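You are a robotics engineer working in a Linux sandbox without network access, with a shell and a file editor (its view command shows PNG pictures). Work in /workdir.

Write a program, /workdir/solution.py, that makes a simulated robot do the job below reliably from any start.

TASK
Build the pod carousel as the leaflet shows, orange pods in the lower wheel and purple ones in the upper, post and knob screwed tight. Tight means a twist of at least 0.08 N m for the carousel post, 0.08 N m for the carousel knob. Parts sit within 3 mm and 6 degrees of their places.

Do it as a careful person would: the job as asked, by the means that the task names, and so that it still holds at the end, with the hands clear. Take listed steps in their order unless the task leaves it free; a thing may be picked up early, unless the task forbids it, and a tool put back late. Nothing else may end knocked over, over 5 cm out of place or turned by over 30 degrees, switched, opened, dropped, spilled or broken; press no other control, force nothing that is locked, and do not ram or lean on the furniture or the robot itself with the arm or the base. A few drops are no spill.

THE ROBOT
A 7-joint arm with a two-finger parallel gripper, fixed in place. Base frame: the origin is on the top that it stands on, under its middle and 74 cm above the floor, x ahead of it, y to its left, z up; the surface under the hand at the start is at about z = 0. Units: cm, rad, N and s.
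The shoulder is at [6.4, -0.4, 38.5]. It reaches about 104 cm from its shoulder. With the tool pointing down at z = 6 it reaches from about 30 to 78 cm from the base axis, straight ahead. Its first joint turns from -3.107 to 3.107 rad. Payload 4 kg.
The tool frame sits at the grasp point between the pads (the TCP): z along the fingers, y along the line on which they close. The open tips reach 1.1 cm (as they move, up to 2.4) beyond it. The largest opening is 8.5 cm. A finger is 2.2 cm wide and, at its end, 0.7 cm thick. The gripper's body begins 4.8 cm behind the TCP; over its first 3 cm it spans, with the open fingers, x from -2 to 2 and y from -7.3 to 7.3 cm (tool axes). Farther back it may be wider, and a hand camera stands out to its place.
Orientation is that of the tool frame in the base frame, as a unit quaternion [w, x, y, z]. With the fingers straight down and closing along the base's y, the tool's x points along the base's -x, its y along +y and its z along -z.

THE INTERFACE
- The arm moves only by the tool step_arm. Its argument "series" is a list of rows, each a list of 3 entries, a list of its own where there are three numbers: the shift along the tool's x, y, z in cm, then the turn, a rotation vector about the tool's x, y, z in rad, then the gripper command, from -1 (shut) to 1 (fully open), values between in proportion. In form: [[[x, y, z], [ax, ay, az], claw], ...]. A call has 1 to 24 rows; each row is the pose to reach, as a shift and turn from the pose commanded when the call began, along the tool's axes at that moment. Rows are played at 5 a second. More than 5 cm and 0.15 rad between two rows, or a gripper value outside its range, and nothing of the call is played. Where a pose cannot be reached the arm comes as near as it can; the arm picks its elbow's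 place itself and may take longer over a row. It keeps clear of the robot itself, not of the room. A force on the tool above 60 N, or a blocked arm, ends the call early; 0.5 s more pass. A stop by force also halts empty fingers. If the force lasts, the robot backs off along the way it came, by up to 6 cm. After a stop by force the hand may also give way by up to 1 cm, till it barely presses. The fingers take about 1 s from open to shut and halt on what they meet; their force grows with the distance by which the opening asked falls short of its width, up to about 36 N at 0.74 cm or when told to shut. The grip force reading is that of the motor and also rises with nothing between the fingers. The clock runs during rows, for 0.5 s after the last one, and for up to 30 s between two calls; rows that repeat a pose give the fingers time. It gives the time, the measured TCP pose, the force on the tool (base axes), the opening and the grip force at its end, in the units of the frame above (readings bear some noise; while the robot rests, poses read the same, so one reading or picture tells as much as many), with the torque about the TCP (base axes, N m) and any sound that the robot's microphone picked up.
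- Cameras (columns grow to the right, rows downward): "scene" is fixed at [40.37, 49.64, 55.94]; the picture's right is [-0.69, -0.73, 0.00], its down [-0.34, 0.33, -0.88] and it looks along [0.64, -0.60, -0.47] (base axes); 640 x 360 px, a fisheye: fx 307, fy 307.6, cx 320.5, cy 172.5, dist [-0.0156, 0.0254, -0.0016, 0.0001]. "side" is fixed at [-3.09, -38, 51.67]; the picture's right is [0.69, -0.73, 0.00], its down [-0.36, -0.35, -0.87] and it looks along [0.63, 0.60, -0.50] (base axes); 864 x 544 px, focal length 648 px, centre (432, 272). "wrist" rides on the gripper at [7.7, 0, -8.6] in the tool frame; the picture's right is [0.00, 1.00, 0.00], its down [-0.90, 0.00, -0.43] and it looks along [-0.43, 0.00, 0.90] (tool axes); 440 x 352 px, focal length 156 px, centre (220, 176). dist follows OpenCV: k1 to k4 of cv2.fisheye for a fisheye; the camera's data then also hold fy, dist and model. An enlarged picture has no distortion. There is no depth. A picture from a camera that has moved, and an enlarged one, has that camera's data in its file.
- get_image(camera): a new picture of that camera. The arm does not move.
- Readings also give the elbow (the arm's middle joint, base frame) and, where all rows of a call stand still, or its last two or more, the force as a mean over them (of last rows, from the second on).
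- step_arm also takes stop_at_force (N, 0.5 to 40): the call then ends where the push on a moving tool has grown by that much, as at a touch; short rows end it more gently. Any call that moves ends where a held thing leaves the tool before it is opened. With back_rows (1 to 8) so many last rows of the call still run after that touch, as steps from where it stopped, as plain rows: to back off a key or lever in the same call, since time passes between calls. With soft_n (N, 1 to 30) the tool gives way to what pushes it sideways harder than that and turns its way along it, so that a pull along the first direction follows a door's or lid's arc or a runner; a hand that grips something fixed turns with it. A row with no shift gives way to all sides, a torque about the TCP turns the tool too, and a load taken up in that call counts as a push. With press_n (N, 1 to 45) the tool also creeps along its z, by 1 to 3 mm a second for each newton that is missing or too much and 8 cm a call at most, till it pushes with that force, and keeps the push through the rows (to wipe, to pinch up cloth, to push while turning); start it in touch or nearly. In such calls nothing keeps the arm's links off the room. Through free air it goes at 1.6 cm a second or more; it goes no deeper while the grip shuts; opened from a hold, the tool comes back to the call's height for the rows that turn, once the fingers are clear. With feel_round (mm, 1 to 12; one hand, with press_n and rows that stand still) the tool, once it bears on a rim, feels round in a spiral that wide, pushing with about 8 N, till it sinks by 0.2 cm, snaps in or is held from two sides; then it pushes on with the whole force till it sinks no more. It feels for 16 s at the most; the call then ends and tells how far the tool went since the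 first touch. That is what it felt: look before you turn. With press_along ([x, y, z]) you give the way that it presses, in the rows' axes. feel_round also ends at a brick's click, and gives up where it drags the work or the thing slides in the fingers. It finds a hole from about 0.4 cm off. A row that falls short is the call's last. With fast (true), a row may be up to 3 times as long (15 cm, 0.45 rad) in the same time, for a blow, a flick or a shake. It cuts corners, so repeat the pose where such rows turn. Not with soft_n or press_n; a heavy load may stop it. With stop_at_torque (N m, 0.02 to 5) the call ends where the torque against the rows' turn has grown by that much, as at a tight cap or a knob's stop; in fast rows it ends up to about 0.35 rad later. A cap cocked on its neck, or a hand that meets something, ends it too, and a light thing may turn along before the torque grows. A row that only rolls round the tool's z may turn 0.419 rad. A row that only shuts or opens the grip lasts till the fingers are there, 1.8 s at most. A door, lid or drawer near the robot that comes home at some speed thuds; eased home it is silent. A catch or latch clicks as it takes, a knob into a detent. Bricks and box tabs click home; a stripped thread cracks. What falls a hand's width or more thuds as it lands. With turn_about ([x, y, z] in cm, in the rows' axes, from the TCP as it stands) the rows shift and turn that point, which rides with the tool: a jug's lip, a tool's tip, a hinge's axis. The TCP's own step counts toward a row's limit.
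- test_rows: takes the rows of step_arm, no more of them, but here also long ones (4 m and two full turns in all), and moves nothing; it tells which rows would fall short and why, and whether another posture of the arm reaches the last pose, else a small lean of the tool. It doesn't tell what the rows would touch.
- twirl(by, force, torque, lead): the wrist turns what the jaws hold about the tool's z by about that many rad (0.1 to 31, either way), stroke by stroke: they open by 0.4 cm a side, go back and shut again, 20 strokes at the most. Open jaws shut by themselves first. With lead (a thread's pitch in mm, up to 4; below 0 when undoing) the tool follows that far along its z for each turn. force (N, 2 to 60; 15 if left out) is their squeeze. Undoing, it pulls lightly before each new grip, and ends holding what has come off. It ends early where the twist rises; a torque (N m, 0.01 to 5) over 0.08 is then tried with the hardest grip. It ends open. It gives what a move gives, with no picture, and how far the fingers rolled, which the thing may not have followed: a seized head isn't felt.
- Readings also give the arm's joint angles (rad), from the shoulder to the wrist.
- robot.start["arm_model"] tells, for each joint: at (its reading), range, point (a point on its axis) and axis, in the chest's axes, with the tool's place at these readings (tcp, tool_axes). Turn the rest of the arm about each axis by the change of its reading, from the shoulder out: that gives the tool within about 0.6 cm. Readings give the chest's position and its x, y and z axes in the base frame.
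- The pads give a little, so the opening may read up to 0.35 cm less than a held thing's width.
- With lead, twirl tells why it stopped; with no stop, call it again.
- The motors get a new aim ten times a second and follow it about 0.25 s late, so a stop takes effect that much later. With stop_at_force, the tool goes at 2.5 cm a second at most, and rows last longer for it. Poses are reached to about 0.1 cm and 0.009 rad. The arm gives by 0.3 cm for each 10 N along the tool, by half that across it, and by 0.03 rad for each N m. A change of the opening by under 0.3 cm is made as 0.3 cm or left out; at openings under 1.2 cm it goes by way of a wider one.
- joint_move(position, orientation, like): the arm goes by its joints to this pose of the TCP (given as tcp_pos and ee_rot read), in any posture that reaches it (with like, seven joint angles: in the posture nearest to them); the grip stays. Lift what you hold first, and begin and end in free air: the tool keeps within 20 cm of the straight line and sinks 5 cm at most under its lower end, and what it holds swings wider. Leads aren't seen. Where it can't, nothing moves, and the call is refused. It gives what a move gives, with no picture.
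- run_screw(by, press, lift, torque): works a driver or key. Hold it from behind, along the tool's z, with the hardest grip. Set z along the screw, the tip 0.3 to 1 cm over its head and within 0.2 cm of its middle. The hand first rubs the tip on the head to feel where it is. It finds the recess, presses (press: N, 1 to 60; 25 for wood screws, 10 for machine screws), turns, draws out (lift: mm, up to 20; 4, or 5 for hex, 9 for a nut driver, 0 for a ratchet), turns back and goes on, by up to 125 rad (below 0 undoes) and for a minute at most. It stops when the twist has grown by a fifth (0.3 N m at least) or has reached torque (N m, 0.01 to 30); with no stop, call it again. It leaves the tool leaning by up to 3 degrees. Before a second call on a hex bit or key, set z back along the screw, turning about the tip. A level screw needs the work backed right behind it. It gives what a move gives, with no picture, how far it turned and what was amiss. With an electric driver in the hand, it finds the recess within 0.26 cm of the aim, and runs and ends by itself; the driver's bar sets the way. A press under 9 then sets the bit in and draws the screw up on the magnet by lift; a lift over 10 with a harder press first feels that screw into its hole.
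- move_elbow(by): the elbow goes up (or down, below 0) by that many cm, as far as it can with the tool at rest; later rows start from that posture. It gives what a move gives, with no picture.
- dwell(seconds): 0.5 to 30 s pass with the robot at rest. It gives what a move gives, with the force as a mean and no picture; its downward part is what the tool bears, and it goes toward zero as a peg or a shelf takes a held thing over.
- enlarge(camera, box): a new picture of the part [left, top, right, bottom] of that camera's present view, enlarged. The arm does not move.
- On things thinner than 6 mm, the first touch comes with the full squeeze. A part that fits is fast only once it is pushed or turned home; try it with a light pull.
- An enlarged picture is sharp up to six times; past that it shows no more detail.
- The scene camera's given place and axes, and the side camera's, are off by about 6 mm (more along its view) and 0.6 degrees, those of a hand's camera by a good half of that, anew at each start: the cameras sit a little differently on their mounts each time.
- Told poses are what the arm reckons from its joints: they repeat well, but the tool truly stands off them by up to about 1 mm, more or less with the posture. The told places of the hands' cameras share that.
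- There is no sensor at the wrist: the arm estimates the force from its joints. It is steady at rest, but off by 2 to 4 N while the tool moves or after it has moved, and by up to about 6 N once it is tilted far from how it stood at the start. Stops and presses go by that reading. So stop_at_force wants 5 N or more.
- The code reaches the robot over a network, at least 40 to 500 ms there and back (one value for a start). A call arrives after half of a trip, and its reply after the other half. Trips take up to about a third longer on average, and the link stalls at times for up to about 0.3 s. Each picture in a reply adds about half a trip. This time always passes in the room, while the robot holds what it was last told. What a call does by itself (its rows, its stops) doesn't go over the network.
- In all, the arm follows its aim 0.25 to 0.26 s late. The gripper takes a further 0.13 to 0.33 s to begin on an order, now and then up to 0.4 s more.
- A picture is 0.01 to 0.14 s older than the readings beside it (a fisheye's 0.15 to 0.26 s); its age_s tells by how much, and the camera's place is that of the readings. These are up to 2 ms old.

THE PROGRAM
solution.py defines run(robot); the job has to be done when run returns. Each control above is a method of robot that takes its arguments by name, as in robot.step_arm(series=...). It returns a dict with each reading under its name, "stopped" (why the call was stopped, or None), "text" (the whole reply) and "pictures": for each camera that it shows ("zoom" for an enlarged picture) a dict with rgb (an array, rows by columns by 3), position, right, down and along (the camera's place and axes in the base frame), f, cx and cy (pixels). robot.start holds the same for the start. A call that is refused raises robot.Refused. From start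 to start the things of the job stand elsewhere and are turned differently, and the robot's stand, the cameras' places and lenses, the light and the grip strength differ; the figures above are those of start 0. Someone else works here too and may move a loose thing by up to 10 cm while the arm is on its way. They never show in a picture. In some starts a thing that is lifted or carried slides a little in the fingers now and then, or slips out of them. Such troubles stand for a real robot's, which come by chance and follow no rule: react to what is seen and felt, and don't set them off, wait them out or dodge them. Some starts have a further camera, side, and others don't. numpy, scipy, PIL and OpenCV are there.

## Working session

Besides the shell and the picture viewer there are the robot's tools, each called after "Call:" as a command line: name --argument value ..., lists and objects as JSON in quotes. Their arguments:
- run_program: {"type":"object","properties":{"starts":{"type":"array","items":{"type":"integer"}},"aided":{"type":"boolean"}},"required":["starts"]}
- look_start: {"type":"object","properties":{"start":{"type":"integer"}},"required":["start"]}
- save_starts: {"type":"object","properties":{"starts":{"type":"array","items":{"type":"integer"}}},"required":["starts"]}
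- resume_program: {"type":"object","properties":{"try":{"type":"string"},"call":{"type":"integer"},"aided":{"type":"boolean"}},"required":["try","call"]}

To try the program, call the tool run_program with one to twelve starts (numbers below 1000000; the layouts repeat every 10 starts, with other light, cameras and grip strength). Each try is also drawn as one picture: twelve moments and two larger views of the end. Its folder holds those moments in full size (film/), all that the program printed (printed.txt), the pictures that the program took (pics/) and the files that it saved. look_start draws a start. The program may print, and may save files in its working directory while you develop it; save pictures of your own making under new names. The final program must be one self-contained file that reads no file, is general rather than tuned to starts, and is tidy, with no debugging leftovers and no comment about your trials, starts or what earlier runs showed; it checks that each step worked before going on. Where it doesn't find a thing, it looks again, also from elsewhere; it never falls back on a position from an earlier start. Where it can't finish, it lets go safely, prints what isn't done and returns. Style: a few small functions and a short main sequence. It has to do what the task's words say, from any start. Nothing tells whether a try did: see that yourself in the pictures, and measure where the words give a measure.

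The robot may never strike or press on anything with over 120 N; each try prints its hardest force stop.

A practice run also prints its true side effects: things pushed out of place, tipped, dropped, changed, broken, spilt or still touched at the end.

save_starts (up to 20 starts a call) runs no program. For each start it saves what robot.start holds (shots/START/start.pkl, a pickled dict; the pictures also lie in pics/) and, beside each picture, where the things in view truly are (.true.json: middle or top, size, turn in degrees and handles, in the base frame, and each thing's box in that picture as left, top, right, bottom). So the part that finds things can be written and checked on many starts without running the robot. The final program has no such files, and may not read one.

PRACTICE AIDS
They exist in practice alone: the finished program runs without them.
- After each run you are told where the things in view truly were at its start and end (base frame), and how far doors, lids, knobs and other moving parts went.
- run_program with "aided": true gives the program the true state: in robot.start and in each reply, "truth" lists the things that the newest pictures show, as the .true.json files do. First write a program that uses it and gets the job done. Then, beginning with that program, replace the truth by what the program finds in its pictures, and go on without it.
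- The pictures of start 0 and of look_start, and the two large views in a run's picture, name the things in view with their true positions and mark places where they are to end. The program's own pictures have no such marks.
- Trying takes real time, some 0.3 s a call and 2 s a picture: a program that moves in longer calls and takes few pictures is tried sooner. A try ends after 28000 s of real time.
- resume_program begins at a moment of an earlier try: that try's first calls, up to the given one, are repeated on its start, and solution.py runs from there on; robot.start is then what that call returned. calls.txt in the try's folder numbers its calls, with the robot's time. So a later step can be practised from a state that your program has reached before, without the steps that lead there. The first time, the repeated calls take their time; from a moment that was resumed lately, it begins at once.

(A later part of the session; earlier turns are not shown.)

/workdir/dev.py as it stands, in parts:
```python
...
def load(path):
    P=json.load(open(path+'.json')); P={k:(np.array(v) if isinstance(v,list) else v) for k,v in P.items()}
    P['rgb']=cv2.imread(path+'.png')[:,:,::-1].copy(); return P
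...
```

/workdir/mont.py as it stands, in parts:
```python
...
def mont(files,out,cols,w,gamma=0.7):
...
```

View /workdir/tmp/a.png

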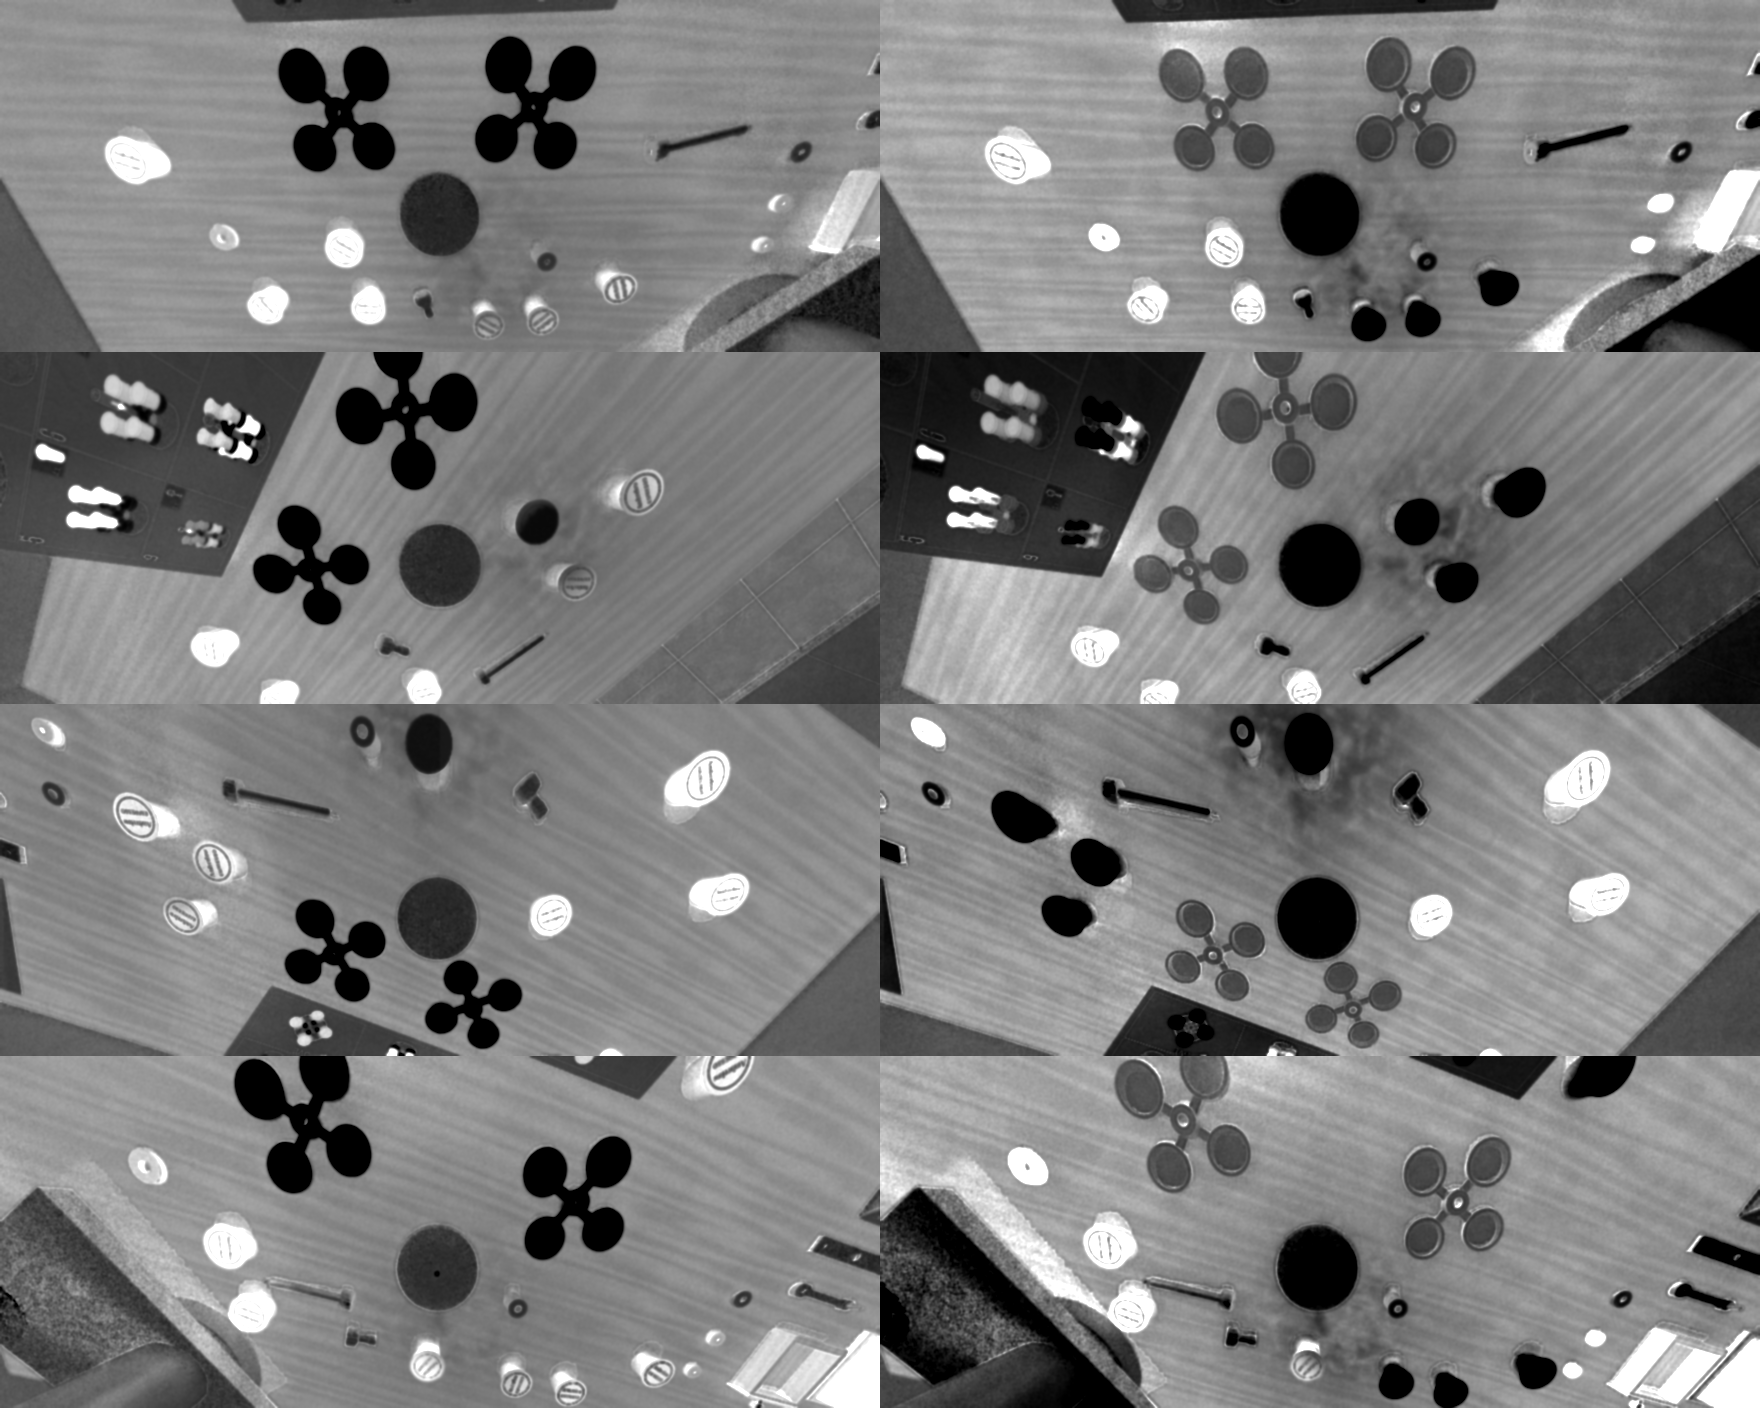

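```bash
cd /workdir && ls && cat lib0.py && cat dev.py && cat mont.py
```

```text
dev.py
lib0.py
mont.py
pics
runs
shots
solution.py
start0
tmp
import numpy as np, cv2, json
from scipy.spatial.transform import Rotation as Rot
def R_of(q): return Rot.from_quat([q[1],q[2],q[3],q[0]]).as_matrix()
def q_of(R):
    x,y,z,w=Rot.from_matrix(R).as_quat(); return [float(w),float(x),float(y),float(z)]
def down(yaw, lean=0.0):
    R0=np.array([[-1,0,0],[0,1,0],[0,0,-1.]])
    return Rot.from_euler('z',yaw).as_matrix()@Rot.from_euler('y',-lean).as_matrix()@R0
def save(name,pic):
    cv2.imwrite(name+'.png',pic['rgb'][:,:,::-1])
CAM=np.array([7.7,0,-8.6])
class A:
    def __init__(s,robot):
        s.r=robot; s.take(robot.start); s.grip=1.0; s.n=0
    def take(s,r):
        if 'tcp_pos' in r:
            s.p=np.array(r['tcp_pos']); s.R=R_of(r['ee_rot']); s.last=r
        return r
    def move(s,p,R=None,grip=None,step=4.5,**kw):
        R=s.R if R is None else R
        if grip is not None: s.grip=grip
        p=np.array(p,float)
        while True:
            d=s.R.T@(p-s.p); w=Rot.from_matrix(s.R.T@R).as_rotvec()
            n=int(max(1,np.ceil(np.linalg.norm(d)/step),np.ceil(np.linalg.norm(w)/0.14)))
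            rows=[[(d*k/n).tolist(),(w*k/n).tolist(),s.grip] for k in range(1,min(n,24)+1)]
            r=s.take(s.r.step_arm(series=rows,**kw))
            if r['stopped']: print('STOP',r['stopped'])
            if n<=24 or r['stopped']: return r
    def jm(s,p,R,like=None):
        kw={} if like is None else dict(like=list(like))
        return s.take(s.r.joint_move(position=list(map(float,p)),orientation=q_of(R),**kw))
    def zoom(s,X,half,cam='wrist'):
        if cam=='wrist':
            c=s.p+s.R@CAM; a=s.R@np.array([-0.4318,0,0.902]); rt=s.R[:,1]; dn=np.cross(a,rt); f,cx,cy,W,H=156,220,176,440,352
        else:
            P=s.__dict__.get('side') or s.r.get_image(camera=cam)['pictures'][cam]; s.side=P; c,a,rt,dn,f,cx,cy=[P[k] for k in ('position','along','right','down','f','cx','cy')]; H,W=P['rgb'].shape[:2]
        v=np.array(X)-c; z=v@a; u0=cx+f*(v@rt)/z; v0=cy+f*(v@dn)/z; h=max(f*half/z,H/12); w=h*W/H
        u0=np.clip(u0,w,W-w); v0=np.clip(v0,h,H-h)
        r=s.r.enlarge(camera=cam,box=[float(u0-w),float(v0-h),float(u0+w),float(v0+h)])
        return r['pictures']['zoom']
def truth(r,name): return [t for t in r['truth'] if name in t['name']]
def tip(w): return 1.1+np.sqrt(5.75**2-(3.7-(8.5-w)/2)**2)-4.4
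def claw(w): return float(np.clip(w/8.5*2-1,-1,1))
def brief(r,tag=''):
    print(tag,'|',' | '.join(l for l in r['text'].split('\n') if not l.startswith(('chest','elbow'))))
def tb(r,name): 
    print('   ',[(t['name'],t['centre'],t['yaw'],t['tilt']) for t in truth(r,name)])
def setgrip(a,w,n=1):
    a.grip=claw(w); return a.take(a.r.step_arm(series=[[[0,0,0],[0,0,0],a.grip]]*n))
def ik(p,R):
    w=np.asarray(p)-30.95*R[:,2]-[6.0,0,38.5]
    j1=np.arctan2(w[1],w[0]); r=np.hypot(w[0],w[1]); d=np.linalg.norm(w)
    j4=np.arccos(np.clip((d*d-42.08**2-31.43**2)/(2*42.08*31.43),-1,1))
    j2=np.arctan2(r,w[2])-np.arctan2(31.43*np.sin(j4),42.08+31.43*np.cos(j4))
    M=Rot.from_euler('ZY',[j1,j2+j4]).as_matrix().T@R@np.diag([-1,-1,1])
    j5=-np.arctan2(M[1,2],M[0,2]); j6=np.arccos(M[2,2]); j7=-np.arctan2(M[2,1],-M[2,0])
    return np.array([j1,j2,0,j4,j5,j6,j7])
def brief(r,tag=''):
    print(tag,'|',' | '.join(l.replace('contact_','').replace('joint angles','j') for l in r['text'].split('\n') if not l.startswith(('chest','elbow','ee_rot','joints allow','mean force'))))
import cv2,json,numpy as np
def load(path):
    P=json.load(open(path+'.json')); P={k:(np.array(v) if isinstance(v,list) else v) for k,v in P.items()}
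    P['rgb']=cv2.imread(path+'.png')[:,:,::-1].copy(); return P
def proj(P,X):
    v=np.asarray(X)-P['position']; z=v@P['along']
    return np.stack([P['cx']+P['f']*(v@P['right'])/z,P['cy']+P['f']*(v@P['down'])/z],-1)
def rect(P,c,e1,e2,hw,hh,res=60,grid=True):
    a=np.arange(-hw,hw,1/res); b=np.arange(-hh,hh,1/res)
    X=np.array(c)+a[None,:,None]*np.array(e1)+b[:,None,None]*np.array(e2)
    uv=proj(P,X).astype(np.float32)-0.5
    im=cv2.remap(P['rgb'][:,:,::-1].copy(),uv[...,0],uv[...,1],cv2.INTER_CUBIC)
    im=(255*(im/255.)**0.7).astype(np.uint8)
    if grid:
        o=im.copy()
        for x in np.arange(np.ceil(-hw),hw): cv2.line(o,(int((x+hw)*res),0),(int((x+hw)*res),9999),(255,255,0),1)
        for y in np.arange(np.ceil(-hh),hh): cv2.line(o,(0,int((y+hh)*res)),(9999,int((y+hh)*res)),(255,255,0),1)
        im=cv2.addWeighted(im,.75,o,.25,0)
    return im
import sys,cv2,numpy as np,glob
def mont(files,out,cols,w,gamma=0.7):
    ims=[]
    for f in files:
        im=cv2.imread(f) if isinstance(f,str) else f
        im=(255*(im/255.)**gamma).astype(np.uint8)
        im=cv2.resize(im,(w,int(w*im.shape[0]/im.shape[1])),interpolation=cv2.INTER_AREA if im.shape[1]>w else cv2.INTER_CUBIC)
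        if isinstance(f,str): cv2.putText(im,f.split('/')[-1][:-4],(3,14),0,0.5,(0,255,255),1)
        ims.append(im)
    h=max(i.shape[0] for i in ims); ims=[np.pad(i,((0,h-i.shape[0]),(0,0),(0,0))) for i in ims]
    while len(ims)%cols: ims.append(ims[0]*0)
    cv2.imwrite(out,np.vstack([np.hstack(ims[i:i+cols]) for i in range(0,len(ims),cols)]))
if __name__=='__main__':
    mont(sys.argv[4:],sys.argv[1],int(sys.argv[2]),int(sys.argv[3]))
```

```bash
cd /workdir && ls runs && cat solution.py && ls runs/008_start21 && ls runs/008_start21/pics | head -80
```

```text
002_start0
003_start0
004_start0
005_start0
006_start0
007_start0
008_start20
008_start21
008_start22
008_start23
008_start24
008_start25
008_start26
008_start27
008_start28
008_start29
import numpy as np, cv2, json
from scipy.spatial.transform import Rotation as Rot
def R_of(q): return Rot.from_quat([q[1],q[2],q[3],q[0]]).as_matrix()
def q_of(R):
    x,y,z,w=Rot.from_matrix(R).as_quat(); return [float(w),float(x),float(y),float(z)]
def down(yaw, lean=0.0):
    R0=np.array([[-1,0,0],[0,1,0],[0,0,-1.]])
    return Rot.from_euler('z',yaw).as_matrix()@Rot.from_euler('y',-lean).as_matrix()@R0
def save(name,pic):
    cv2.imwrite(name+'.png',pic['rgb'][:,:,::-1])
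CAM=np.array([7.7,0,-8.6])
class A:
    def __init__(s,robot):
        s.r=robot; s.take(robot.start); s.grip=1.0; s.n=0
    def take(s,r):
        if 'tcp_pos' in r:
            s.p=np.array(r['tcp_pos']); s.R=R_of(r['ee_rot']); s.last=r
        return r
    def move(s,p,R=None,grip=None,step=4.5,**kw):
        R=s.R if R is None else R
        if grip is not None: s.grip=grip
        p=np.array(p,float)
        while True:
            d=s.R.T@(p-s.p); w=Rot.from_matrix(s.R.T@R).as_rotvec()
            n=int(max(1,np.ceil(np.linalg.norm(d)/step),np.ceil(np.linalg.norm(w)/0.14)))
            rows=[[(d*k/n).tolist(),(w*k/n).tolist(),s.grip] for k in range(1,min(n,24)+1)]
            r=s.take(s.r.step_arm(series=rows,**kw))
            if r['stopped']: print('STOP',r['stopped'])
            if n<=24 or r['stopped']: return r
    def jm(s,p,R,like=None):
        kw={} if like is None else dict(like=list(like))
        return s.take(s.r.joint_move(position=list(map(float,p)),orientation=q_of(R),**kw))
    def zoom(s,X,half,cam='wrist'):
        if cam=='wrist':
            c=s.p+s.R@CAM; a=s.R@np.array([-0.4318,0,0.902]); rt=s.R[:,1]; dn=np.cross(a,rt); f,cx,cy,W,H=156,220,176,440,352
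        else:
            P=s.__dict__.get('side') or s.r.get_image(camera=cam)['pictures'][cam]; s.side=P; c,a,rt,dn,f,cx,cy=[P[k] for k in ('position','along','right','down','f','cx','cy')]; H,W=P['rgb'].shape[:2]
        v=np.array(X)-c; z=v@a; u0=cx+f*(v@rt)/z; v0=cy+f*(v@dn)/z; h=max(f*half/z,H/12); w=h*W/H
        u0=np.clip(u0,w,W-w); v0=np.clip(v0,h,H-h)
        r=s.r.enlarge(camera=cam,box=[float(u0-w),float(v0-h),float(u0+w),float(v0+h)])
        return r['pictures']['zoom']
def truth(r,name): return [t for t in r['truth'] if name in t['name']]
def tip(w): return 1.1+np.sqrt(5.75**2-(3.7-(8.5-w)/2)**2)-4.4
def claw(w): return float(np.clip(w/8.5*2-1,-1,1))
def brief(r,tag=''):
    print(tag,'|',' | '.join(l for l in r['text'].split('\n') if not l.startswith(('chest','elbow'))))
def tb(r,name): 
    print('   ',[(t['name'],t['centre'],t['yaw'],t['tilt']) for t in truth(r,name)])
def setgrip(a,w,n=1):
    a.grip=claw(w); return a.take(a.r.step_arm(series=[[[0,0,0],[0,0,0],a.grip]]*n))
def ik(p,R):
    w=np.asarray(p)-30.95*R[:,2]-[6.0,0,38.5]
    j1=np.arctan2(w[1],w[0]); r=np.hypot(w[0],w[1]); d=np.linalg.norm(w)
    j4=np.arccos(np.clip((d*d-42.08**2-31.43**2)/(2*42.08*31.43),-1,1))
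    j2=np.arctan2(r,w[2])-np.arctan2(31.43*np.sin(j4),42.08+31.43*np.cos(j4))
    M=Rot.from_euler('ZY',[j1,j2+j4]).as_matrix().T@R@np.diag([-1,-1,1])
    j5=-np.arctan2(M[1,2],M[0,2]); j6=np.arccos(M[2,2]); j7=-np.arctan2(M[2,1],-M[2,0])
    return np.array([j1,j2,0,j4,j5,j6,j7])
def brief(r,tag=''):
    print(tag,'|',' | '.join(l.replace('contact_','').replace('joint angles','j') for l in r['text'].split('\n') if not l.startswith(('chest','elbow','ee_rot','joints allow','mean force'))))
import pickle
def ori(yaw,lean=0): return down(yaw+np.pi,-lean)
def run(robot):
    a=A(robot); log=[]; T={}
    def rec(r,tag):
        for t in r['truth']: T[(t['name'],tuple(t['centre']))]=t
        log.append(dict(tag=tag,p=a.p,R=a.R,opening=a.last['opening'],truth=r['truth'],pic=list(r['pictures'].values())[0]))
        return r
    for t in robot.start['truth']: T[(t['name'],tuple(t['centre']))]=t
    a.move([a.p[0],a.p[1],38]); az=np.arctan2(a.p[1],a.p[0]-6)
    R=ori(az); a.jm(a.p,R,ik(a.p,R)); rec(robot.get_image(camera='wrist'),'first')
    f=np.array([t for t in T.values() if 'foot' in t['name']][0]['centre']); az=np.arctan2(f[1],f[0]-6)
    for y in (-144,-72,0,72,144):
        R=ori(az+np.radians(y)); p=np.array([f[0],f[1],38.]); a.jm(p,R,ik(p,R))
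        rec(robot.enlarge(camera='wrist',box=[0,24,220,200]),'L'); rec(robot.enlarge(camera='wrist',box=[220,24,440,200]),'R')
    def zoom(X,half,tag):
        c=a.p+a.R@CAM; al=a.R@np.array([-0.4318,0,0.902]); rt=a.R[:,1]; dn=np.cross(al,rt)
        v=np.array(X)-c; z=v@al; u0=220+156*(v@rt)/z; v0=176+156*(v@dn)/z; h=min(176,max(156*half/z,352/12)); w=h*1.25
        u0=np.clip(u0,w,440-w); v0=np.clip(v0,h,352-h)
        rec(robot.enlarge(camera='wrist',box=[float(u0-w),float(v0-h),float(u0+w),float(v0+h)]),tag)
    zoom(f,7.5,'foot')
    for y,l,h in ((120,0,14),(40,20,22),(-40,0,14),(-120,20,14)):
        R=ori(az+np.radians(y),np.radians(l)); p=np.array([f[0],f[1],h]); a.jm(p,R,ik(p,R)); zoom(f,7.5,'foot')
    for name,half in (('post',8),('knob',4),('bearing',4),('sleeve',4),('wheel',9)):
        ts=[t for t in T.values() if name in t['name']]
        if not ts: continue
        c=np.array(ts[0]['centre']); az=np.arctan2(c[1],c[0]-6); r=np.hypot(c[1],c[0]-6)
        R=ori(az+(0.5 if r<65 else 0),np.radians(40 if r>72 else 0 if r>30 else -25))
        a.move([a.p[0],a.p[1],33]); p=np.array([c[0],c[1],33.]); a.jm(p,R,ik(p,R))
        p[2]=16 if r>30 else 24
        a.move(p,R); rec(robot.get_image(camera='wrist'),'wide '+name); zoom(c,half,name)
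    pickle.dump(log,open('log.pkl','wb'))
calls.txt
film
film.png
log.pkl
pics
printed.txt
solution.py
000_scene.json
000_scene.png
000_side.json
000_side.png
000_wrist.json
000_wrist.png
004_wrist.json
004_wrist.png
007_zoom.json
007_zoom.png
008_zoom.json
008_zoom.png
011_zoom.json
011_zoom.png
012_zoom.json
012_zoom.png
015_zoom.json
015_zoom.png
016_zoom.json
016_zoom.png
019_zoom.json
019_zoom.png
020_zoom.json
020_zoom.png
023_zoom.json
023_zoom.png
024_zoom.json
024_zoom.png
025_zoom.json
025_zoom.png
027_zoom.json
027_zoom.png
030_zoom.json
030_zoom.png
033_zoom.json
033_zoom.png
036_zoom.json
036_zoom.png
041_wrist.json
041_wrist.png
042_zoom.json
042_zoom.png
047_wrist.json
047_wrist.png
048_zoom.json
048_zoom.png
053_wrist.json
053_wrist.png
054_zoom.json
054_zoom.png
059_wrist.json
059_wrist.png
060_zoom.json
060_zoom.png
065_wrist.json
065_wrist.png
066_zoom.json
066_zoom.png
```

View /workdir/start0/pics/000_scene.png

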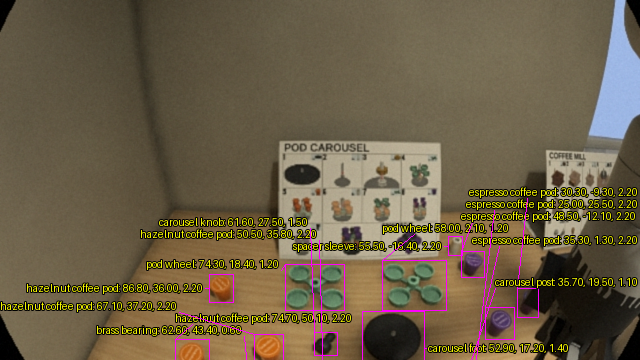

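```bash
cd /workdir && python3 -c "
import pickle,numpy as np,cv2
from mont import mont
L=pickle.load(open('runs/008_start21/log.pkl','rb'))
print([l['tag'] for l in L])
for t in L[1]['truth']: print(t)
mont([l['pic']['rgb'][:,:,::-1].copy() for l in L[:16]],'tmp/m.png',4,440)
"; cat tmp/col.py; ls pics tmp
```

```text
['first', 'L', 'R', 'L', 'R', 'L', 'R', 'L', 'R', 'L', 'R', 'foot', 'foot', 'foot', 'foot', 'foot', 'wide post', 'post', 'wide knob', 'knob', 'wide bearing', 'bearing', 'wide sleeve', 'sleeve', 'wide wheel', 'wheel']
{'name': 'carousel foot', 'centre': [51.3, 12.0, 1.4], 'size': [12.0, 12.0, 2.8], 'yaw': -141.0, 'tilt': 0, 'foot_top_z': [0.0, 2.8]}
{'name': 'brass bearing', 'centre': [78.1, 23.0, 0.6], 'size': [3.8, 3.8, 1.2], 'yaw': -4.0, 'tilt': 0, 'foot_top_z': [0.0, 1.2]}
{'name': 'spacer sleeve', 'centre': [26.1, -8.9, 2.2], 'size': [2.6, 2.6, 4.4], 'yaw': -101.0, 'tilt': 0, 'foot_top_z': [0.0, 4.4]}
{'name': 'pod wheel', 'centre': [67.2, 11.3, 1.2], 'size': [16.2, 16.0, 2.4], 'yaw': -90.0, 'tilt': 0, 'foot_top_z': [0.0, 2.4]}
{'name': 'hazelnut coffee pod', 'centre': [80.3, 44.6, 2.2], 'size': [4.9, 4.8, 4.4], 'yaw': -35.0, 'tilt': 0, 'foot_top_z': [0.0, 4.4]}
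{'name': 'hazelnut coffee pod', 'centre': [47.6, 26.4, 2.2], 'size': [4.9, 4.8, 4.4], 'yaw': -31.0, 'tilt': 0, 'foot_top_z': [0.0, 4.4]}
{'name': 'hazelnut coffee pod', 'centre': [47.4, 42.7, 2.2], 'size': [4.9, 4.8, 4.4], 'yaw': -48.0, 'tilt': 0, 'foot_top_z': [0.0, 4.4]}
{'name': 'hazelnut coffee pod', 'centre': [62.1, 42.2, 2.2], 'size': [4.9, 4.8, 4.4], 'yaw': 44.0, 'tilt': 0, 'foot_top_z': [0.0, 4.4]}
{'name': 'pod wheel', 'centre': [50.9, -5.0, 1.2], 'size': [16.2, 16.0, 2.4], 'yaw': -90.0, 'tilt': 0, 'foot_top_z': [0.0, 2.4]}
{'name': 'espresso coffee pod', 'centre': [22.8, 19.1, 2.2], 'size': [4.9, 4.8, 4.4], 'yaw': 87.0, 'tilt': 0, 'foot_top_z': [0.0, 4.4]}
{'name': 'espresso coffee pod', 'centre': [27.1, 3.2, 2.2], 'size': [4.9, 4.8, 4.4], 'yaw': -122.0, 'tilt': 0, 'foot_top_z': [0.0, 4.4]}
{'name': 'espresso coffee pod', 'centre': [44.5, -23.1, 2.2], 'size': [4.9, 4.8, 4.4], 'yaw': 160.0, 'tilt': 0, 'foot_top_z': [0.0, 4.4]}
{'name': 'espresso coffee pod', 'centre': [26.1, -20.2, 2.2], 'size': [4.9, 4.8, 4.4], 'yaw': 141.0, 'tilt': 0, 'foot_top_z': [0.0, 4.4]}
{'name': 'carousel post', 'centre': [36.3, 21.4, 1.1], 'size': [3.0, 3.0, 13.1], 'yaw': 175.0, 'tilt': 94, 'foot_top_z': [-0.9, 3.1]}
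{'name': 'carousel knob', 'centre': [60.5, 29.4, 1.5], 'size': [3.4, 3.4, 4.8], 'yaw': 136.0, 'tilt': 78, 'foot_top_z': [-0.7, 3.6]}
{'name': 'carousel leaflet', 'centre': [72.5, -10.3, 13.3], 'size': [42.0, 19.3, 26.5], 'yaw': -135.0, 'tilt': 0, 'foot_top_z': [0.0, 26.5]}
import sys; sys.path.insert(0,'.')
import pickle,cv2,numpy as np
from dev import proj
def feat(rgb):
    L=np.log(cv2.GaussianBlur(rgb.astype(np.float32),(0,0),1)+4); return np.dstack([L.mean(2),L[...,0]-L[...,1],L[...,1]-L[...,2]])
S={}
ims=[]
for s in (21,22,24,25,26,27,29):
    L=pickle.load(open(f'runs/008_start{s}/log.pkl','rb'))
    refs=[np.median(feat(e['pic']['rgb']).reshape(-1,3),0) for e in L]
    ref=np.median([r for r,e in zip(refs,L) if e['tag'] in 'LR'],0)
    print(s,ref.round(2),[(e['tag'][:4],)+tuple(np.round(r[1:]-ref[1:],2).tolist()) for r,e in zip(refs,L) if e['tag'] in ('first','post','knob','bearing','sleeve')])
    for e,r in zip(L,refs):
        if e['tag'] not in 'LR': continue
        F=feat(e['pic']['rgb']); bg=cv2.medianBlur(cv2.resize((F[...,0]*40).astype(np.uint8),None,fx=.25,fy=.25),21); bg=cv2.resize(bg,F.shape[1::-1])/40
        F[...,0]-=bg; F[...,1:]-=ref[1:]
        for t in e['truth']:
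            n=t['name']; c=np.array(t['centre']); an=np.linspace(0,6.28,12)[:,None]; ring=np.hstack([np.cos(an),np.sin(an),0*an])
            if 'coffee pod' in n: X=c+[0,0,2.2]+ring*1.5
            elif 'bearing' in n: X=c+[0,0,.6]+ring*1.3
            elif 'sleeve' in n: X=c+[0,0,2.2]+ring*1.0
            elif 'foot' in n: X=c+ring*4
            elif 'knob' in n: X=c+ring*.4
            elif 'wheel' in n: X=c+[0,0,1.2]+ring*1.05
            elif 'post' in n: X=c+ring*.3
            else: continue
            uv=proj(e['pic'],X).astype(int)
            if uv.min()<0 or uv[:,0].max()>439 or uv[:,1].max()>351: continue
            S.setdefault(n,[]).append(np.median(F[uv[:,1],uv[:,0]],0))
    k={21:1,22:3,24:5,25:7,26:9,27:3,29:7}[s]
    F=feat(np.hstack([L[k]['pic']['rgb'],L[k+1]['pic']['rgb']]))
    if s in (22,24,26,29): ims.append(np.hstack([np.clip((F[...,i]-ref[i])*500+128,0,255).astype(np.uint8) for i in (1,2)]))
for n,v in S.items(): print(n,len(v),*[np.percentile(np.array(v)[:,i],[0,10,50,90,100]).round(2) for i in range(3)])
cv2.imwrite('tmp/a.png',np.vstack(ims))
pics:

tmp:
a.png
b.png
c.png
col.py
m.png
m_scene.png
m_side.png
m_wrist.png
```

View /workdir/tmp/m.png

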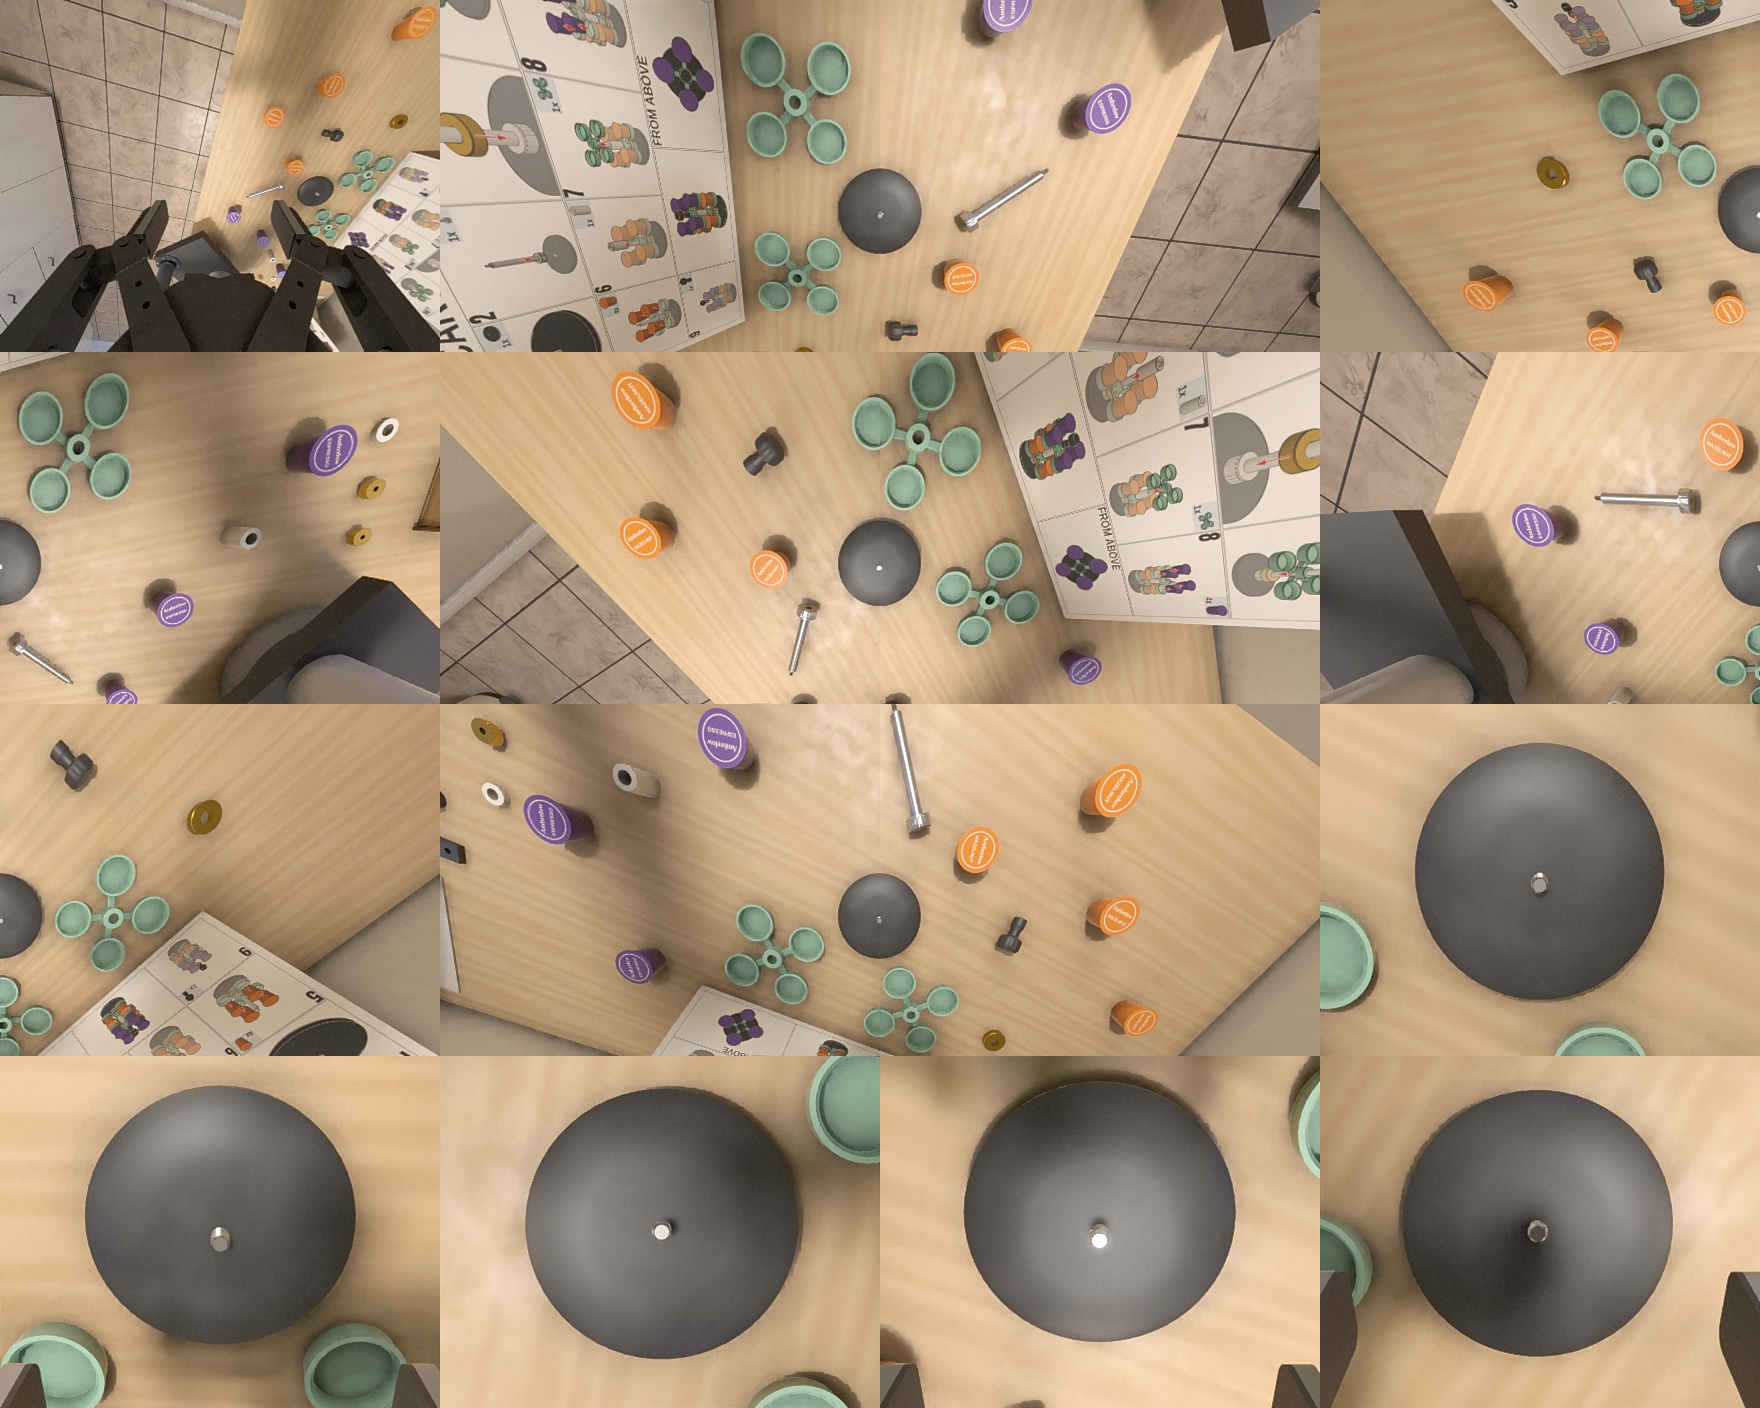

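```bash
cd /workdir && python3 -c "
import pickle,numpy as np,cv2
from mont import mont
ims=[]
for s in (21,24,27):
    L=pickle.load(open(f'runs/008_start{s}/log.pkl','rb'))
    ims+=[l['pic']['rgb'][:,:,::-1].copy() for l in L[17::2]]
mont(ims,'tmp/m.png',5,352)
"
cat > tmp/lay.py <<'E'
import json,glob,numpy as np,pickle,cv2,os
LAY={}
for s in range(20):
    T=LAY.setdefault(s%10,{})
    for f in glob.glob(f'shots/{s}/**/*.true.json',recursive=True):
        d=json.load(open(f))
        d=d if isinstance(d,list) else d.get('things',d)
        for t in d: T[(t['name'],tuple(np.round(t['centre'][:2],0)))]=t
for s in (21,22,24,25,26,27,29):
    for l in pickle.load(open(f'runs/008_start{s}/log.pkl','rb'))[:11]:
        for t in l['truth']: LAY[s%10].setdefault((t['name'],tuple(np.round(t['centre'][:2],0))),t)
pickle.dump({k:list(v.values()) for k,v in LAY.items()},open('tmp/lay.pkl','wb'))
ims=[]
for k in range(10):
    im=np.full((420,350,3),255,np.uint8); f=lambda p:(int((p[0]+20)*2.8),int((60-p[1])*2.8))
    cv2.rectangle(im,f((-13,13)),f((13,-13)),(0,0,0),1)
    for t in LAY[k].values():
        n=t['name']; c=t['centre']
        col=(0,128,255) if 'hazel' in n else (200,0,130) if 'espresso' in n else (100,200,100) if 'wheel' in n else (0,0,0)
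        if 'leaflet' in n or not any(x in n for x in ('pod','carousel','bearing','sleeve')):
            b=cv2.boxPoints((f(c),(t['size'][0]*2.8,t['size'][1]*2.8),-t['yaw'])).astype(int); cv2.polylines(im,[b],True,(150,150,150),1); continue
        cv2.circle(im,f(c),int((6.5 if 'post' in n else t['size'][0]/2)*2.8),col,1)
        if col==(0,0,0): cv2.putText(im,n.split()[-1][:2],f(c),0,.4,(0,0,255),1)
    cv2.putText(im,str(k),(5,20),0,.7,(0,0,0),2); ims.append(im)
    print(k,len(LAY[k]),sorted(set(t['name'] for t in LAY[k].values() if not any(x in t['name'] for x in ('pod','carousel','bearing','spacer')))))
cv2.imwrite('tmp/a.png',np.vstack([np.hstack(ims[:5]),np.hstack(ims[5:])]))
E
python3 tmp/lay.py
```

```text
0 15 []
1 16 []
2 16 []
3 16 []
4 17 ['thumb nut']
5 16 []
6 17 ['nylon bush']
7 16 []
8 16 []
9 16 []
```

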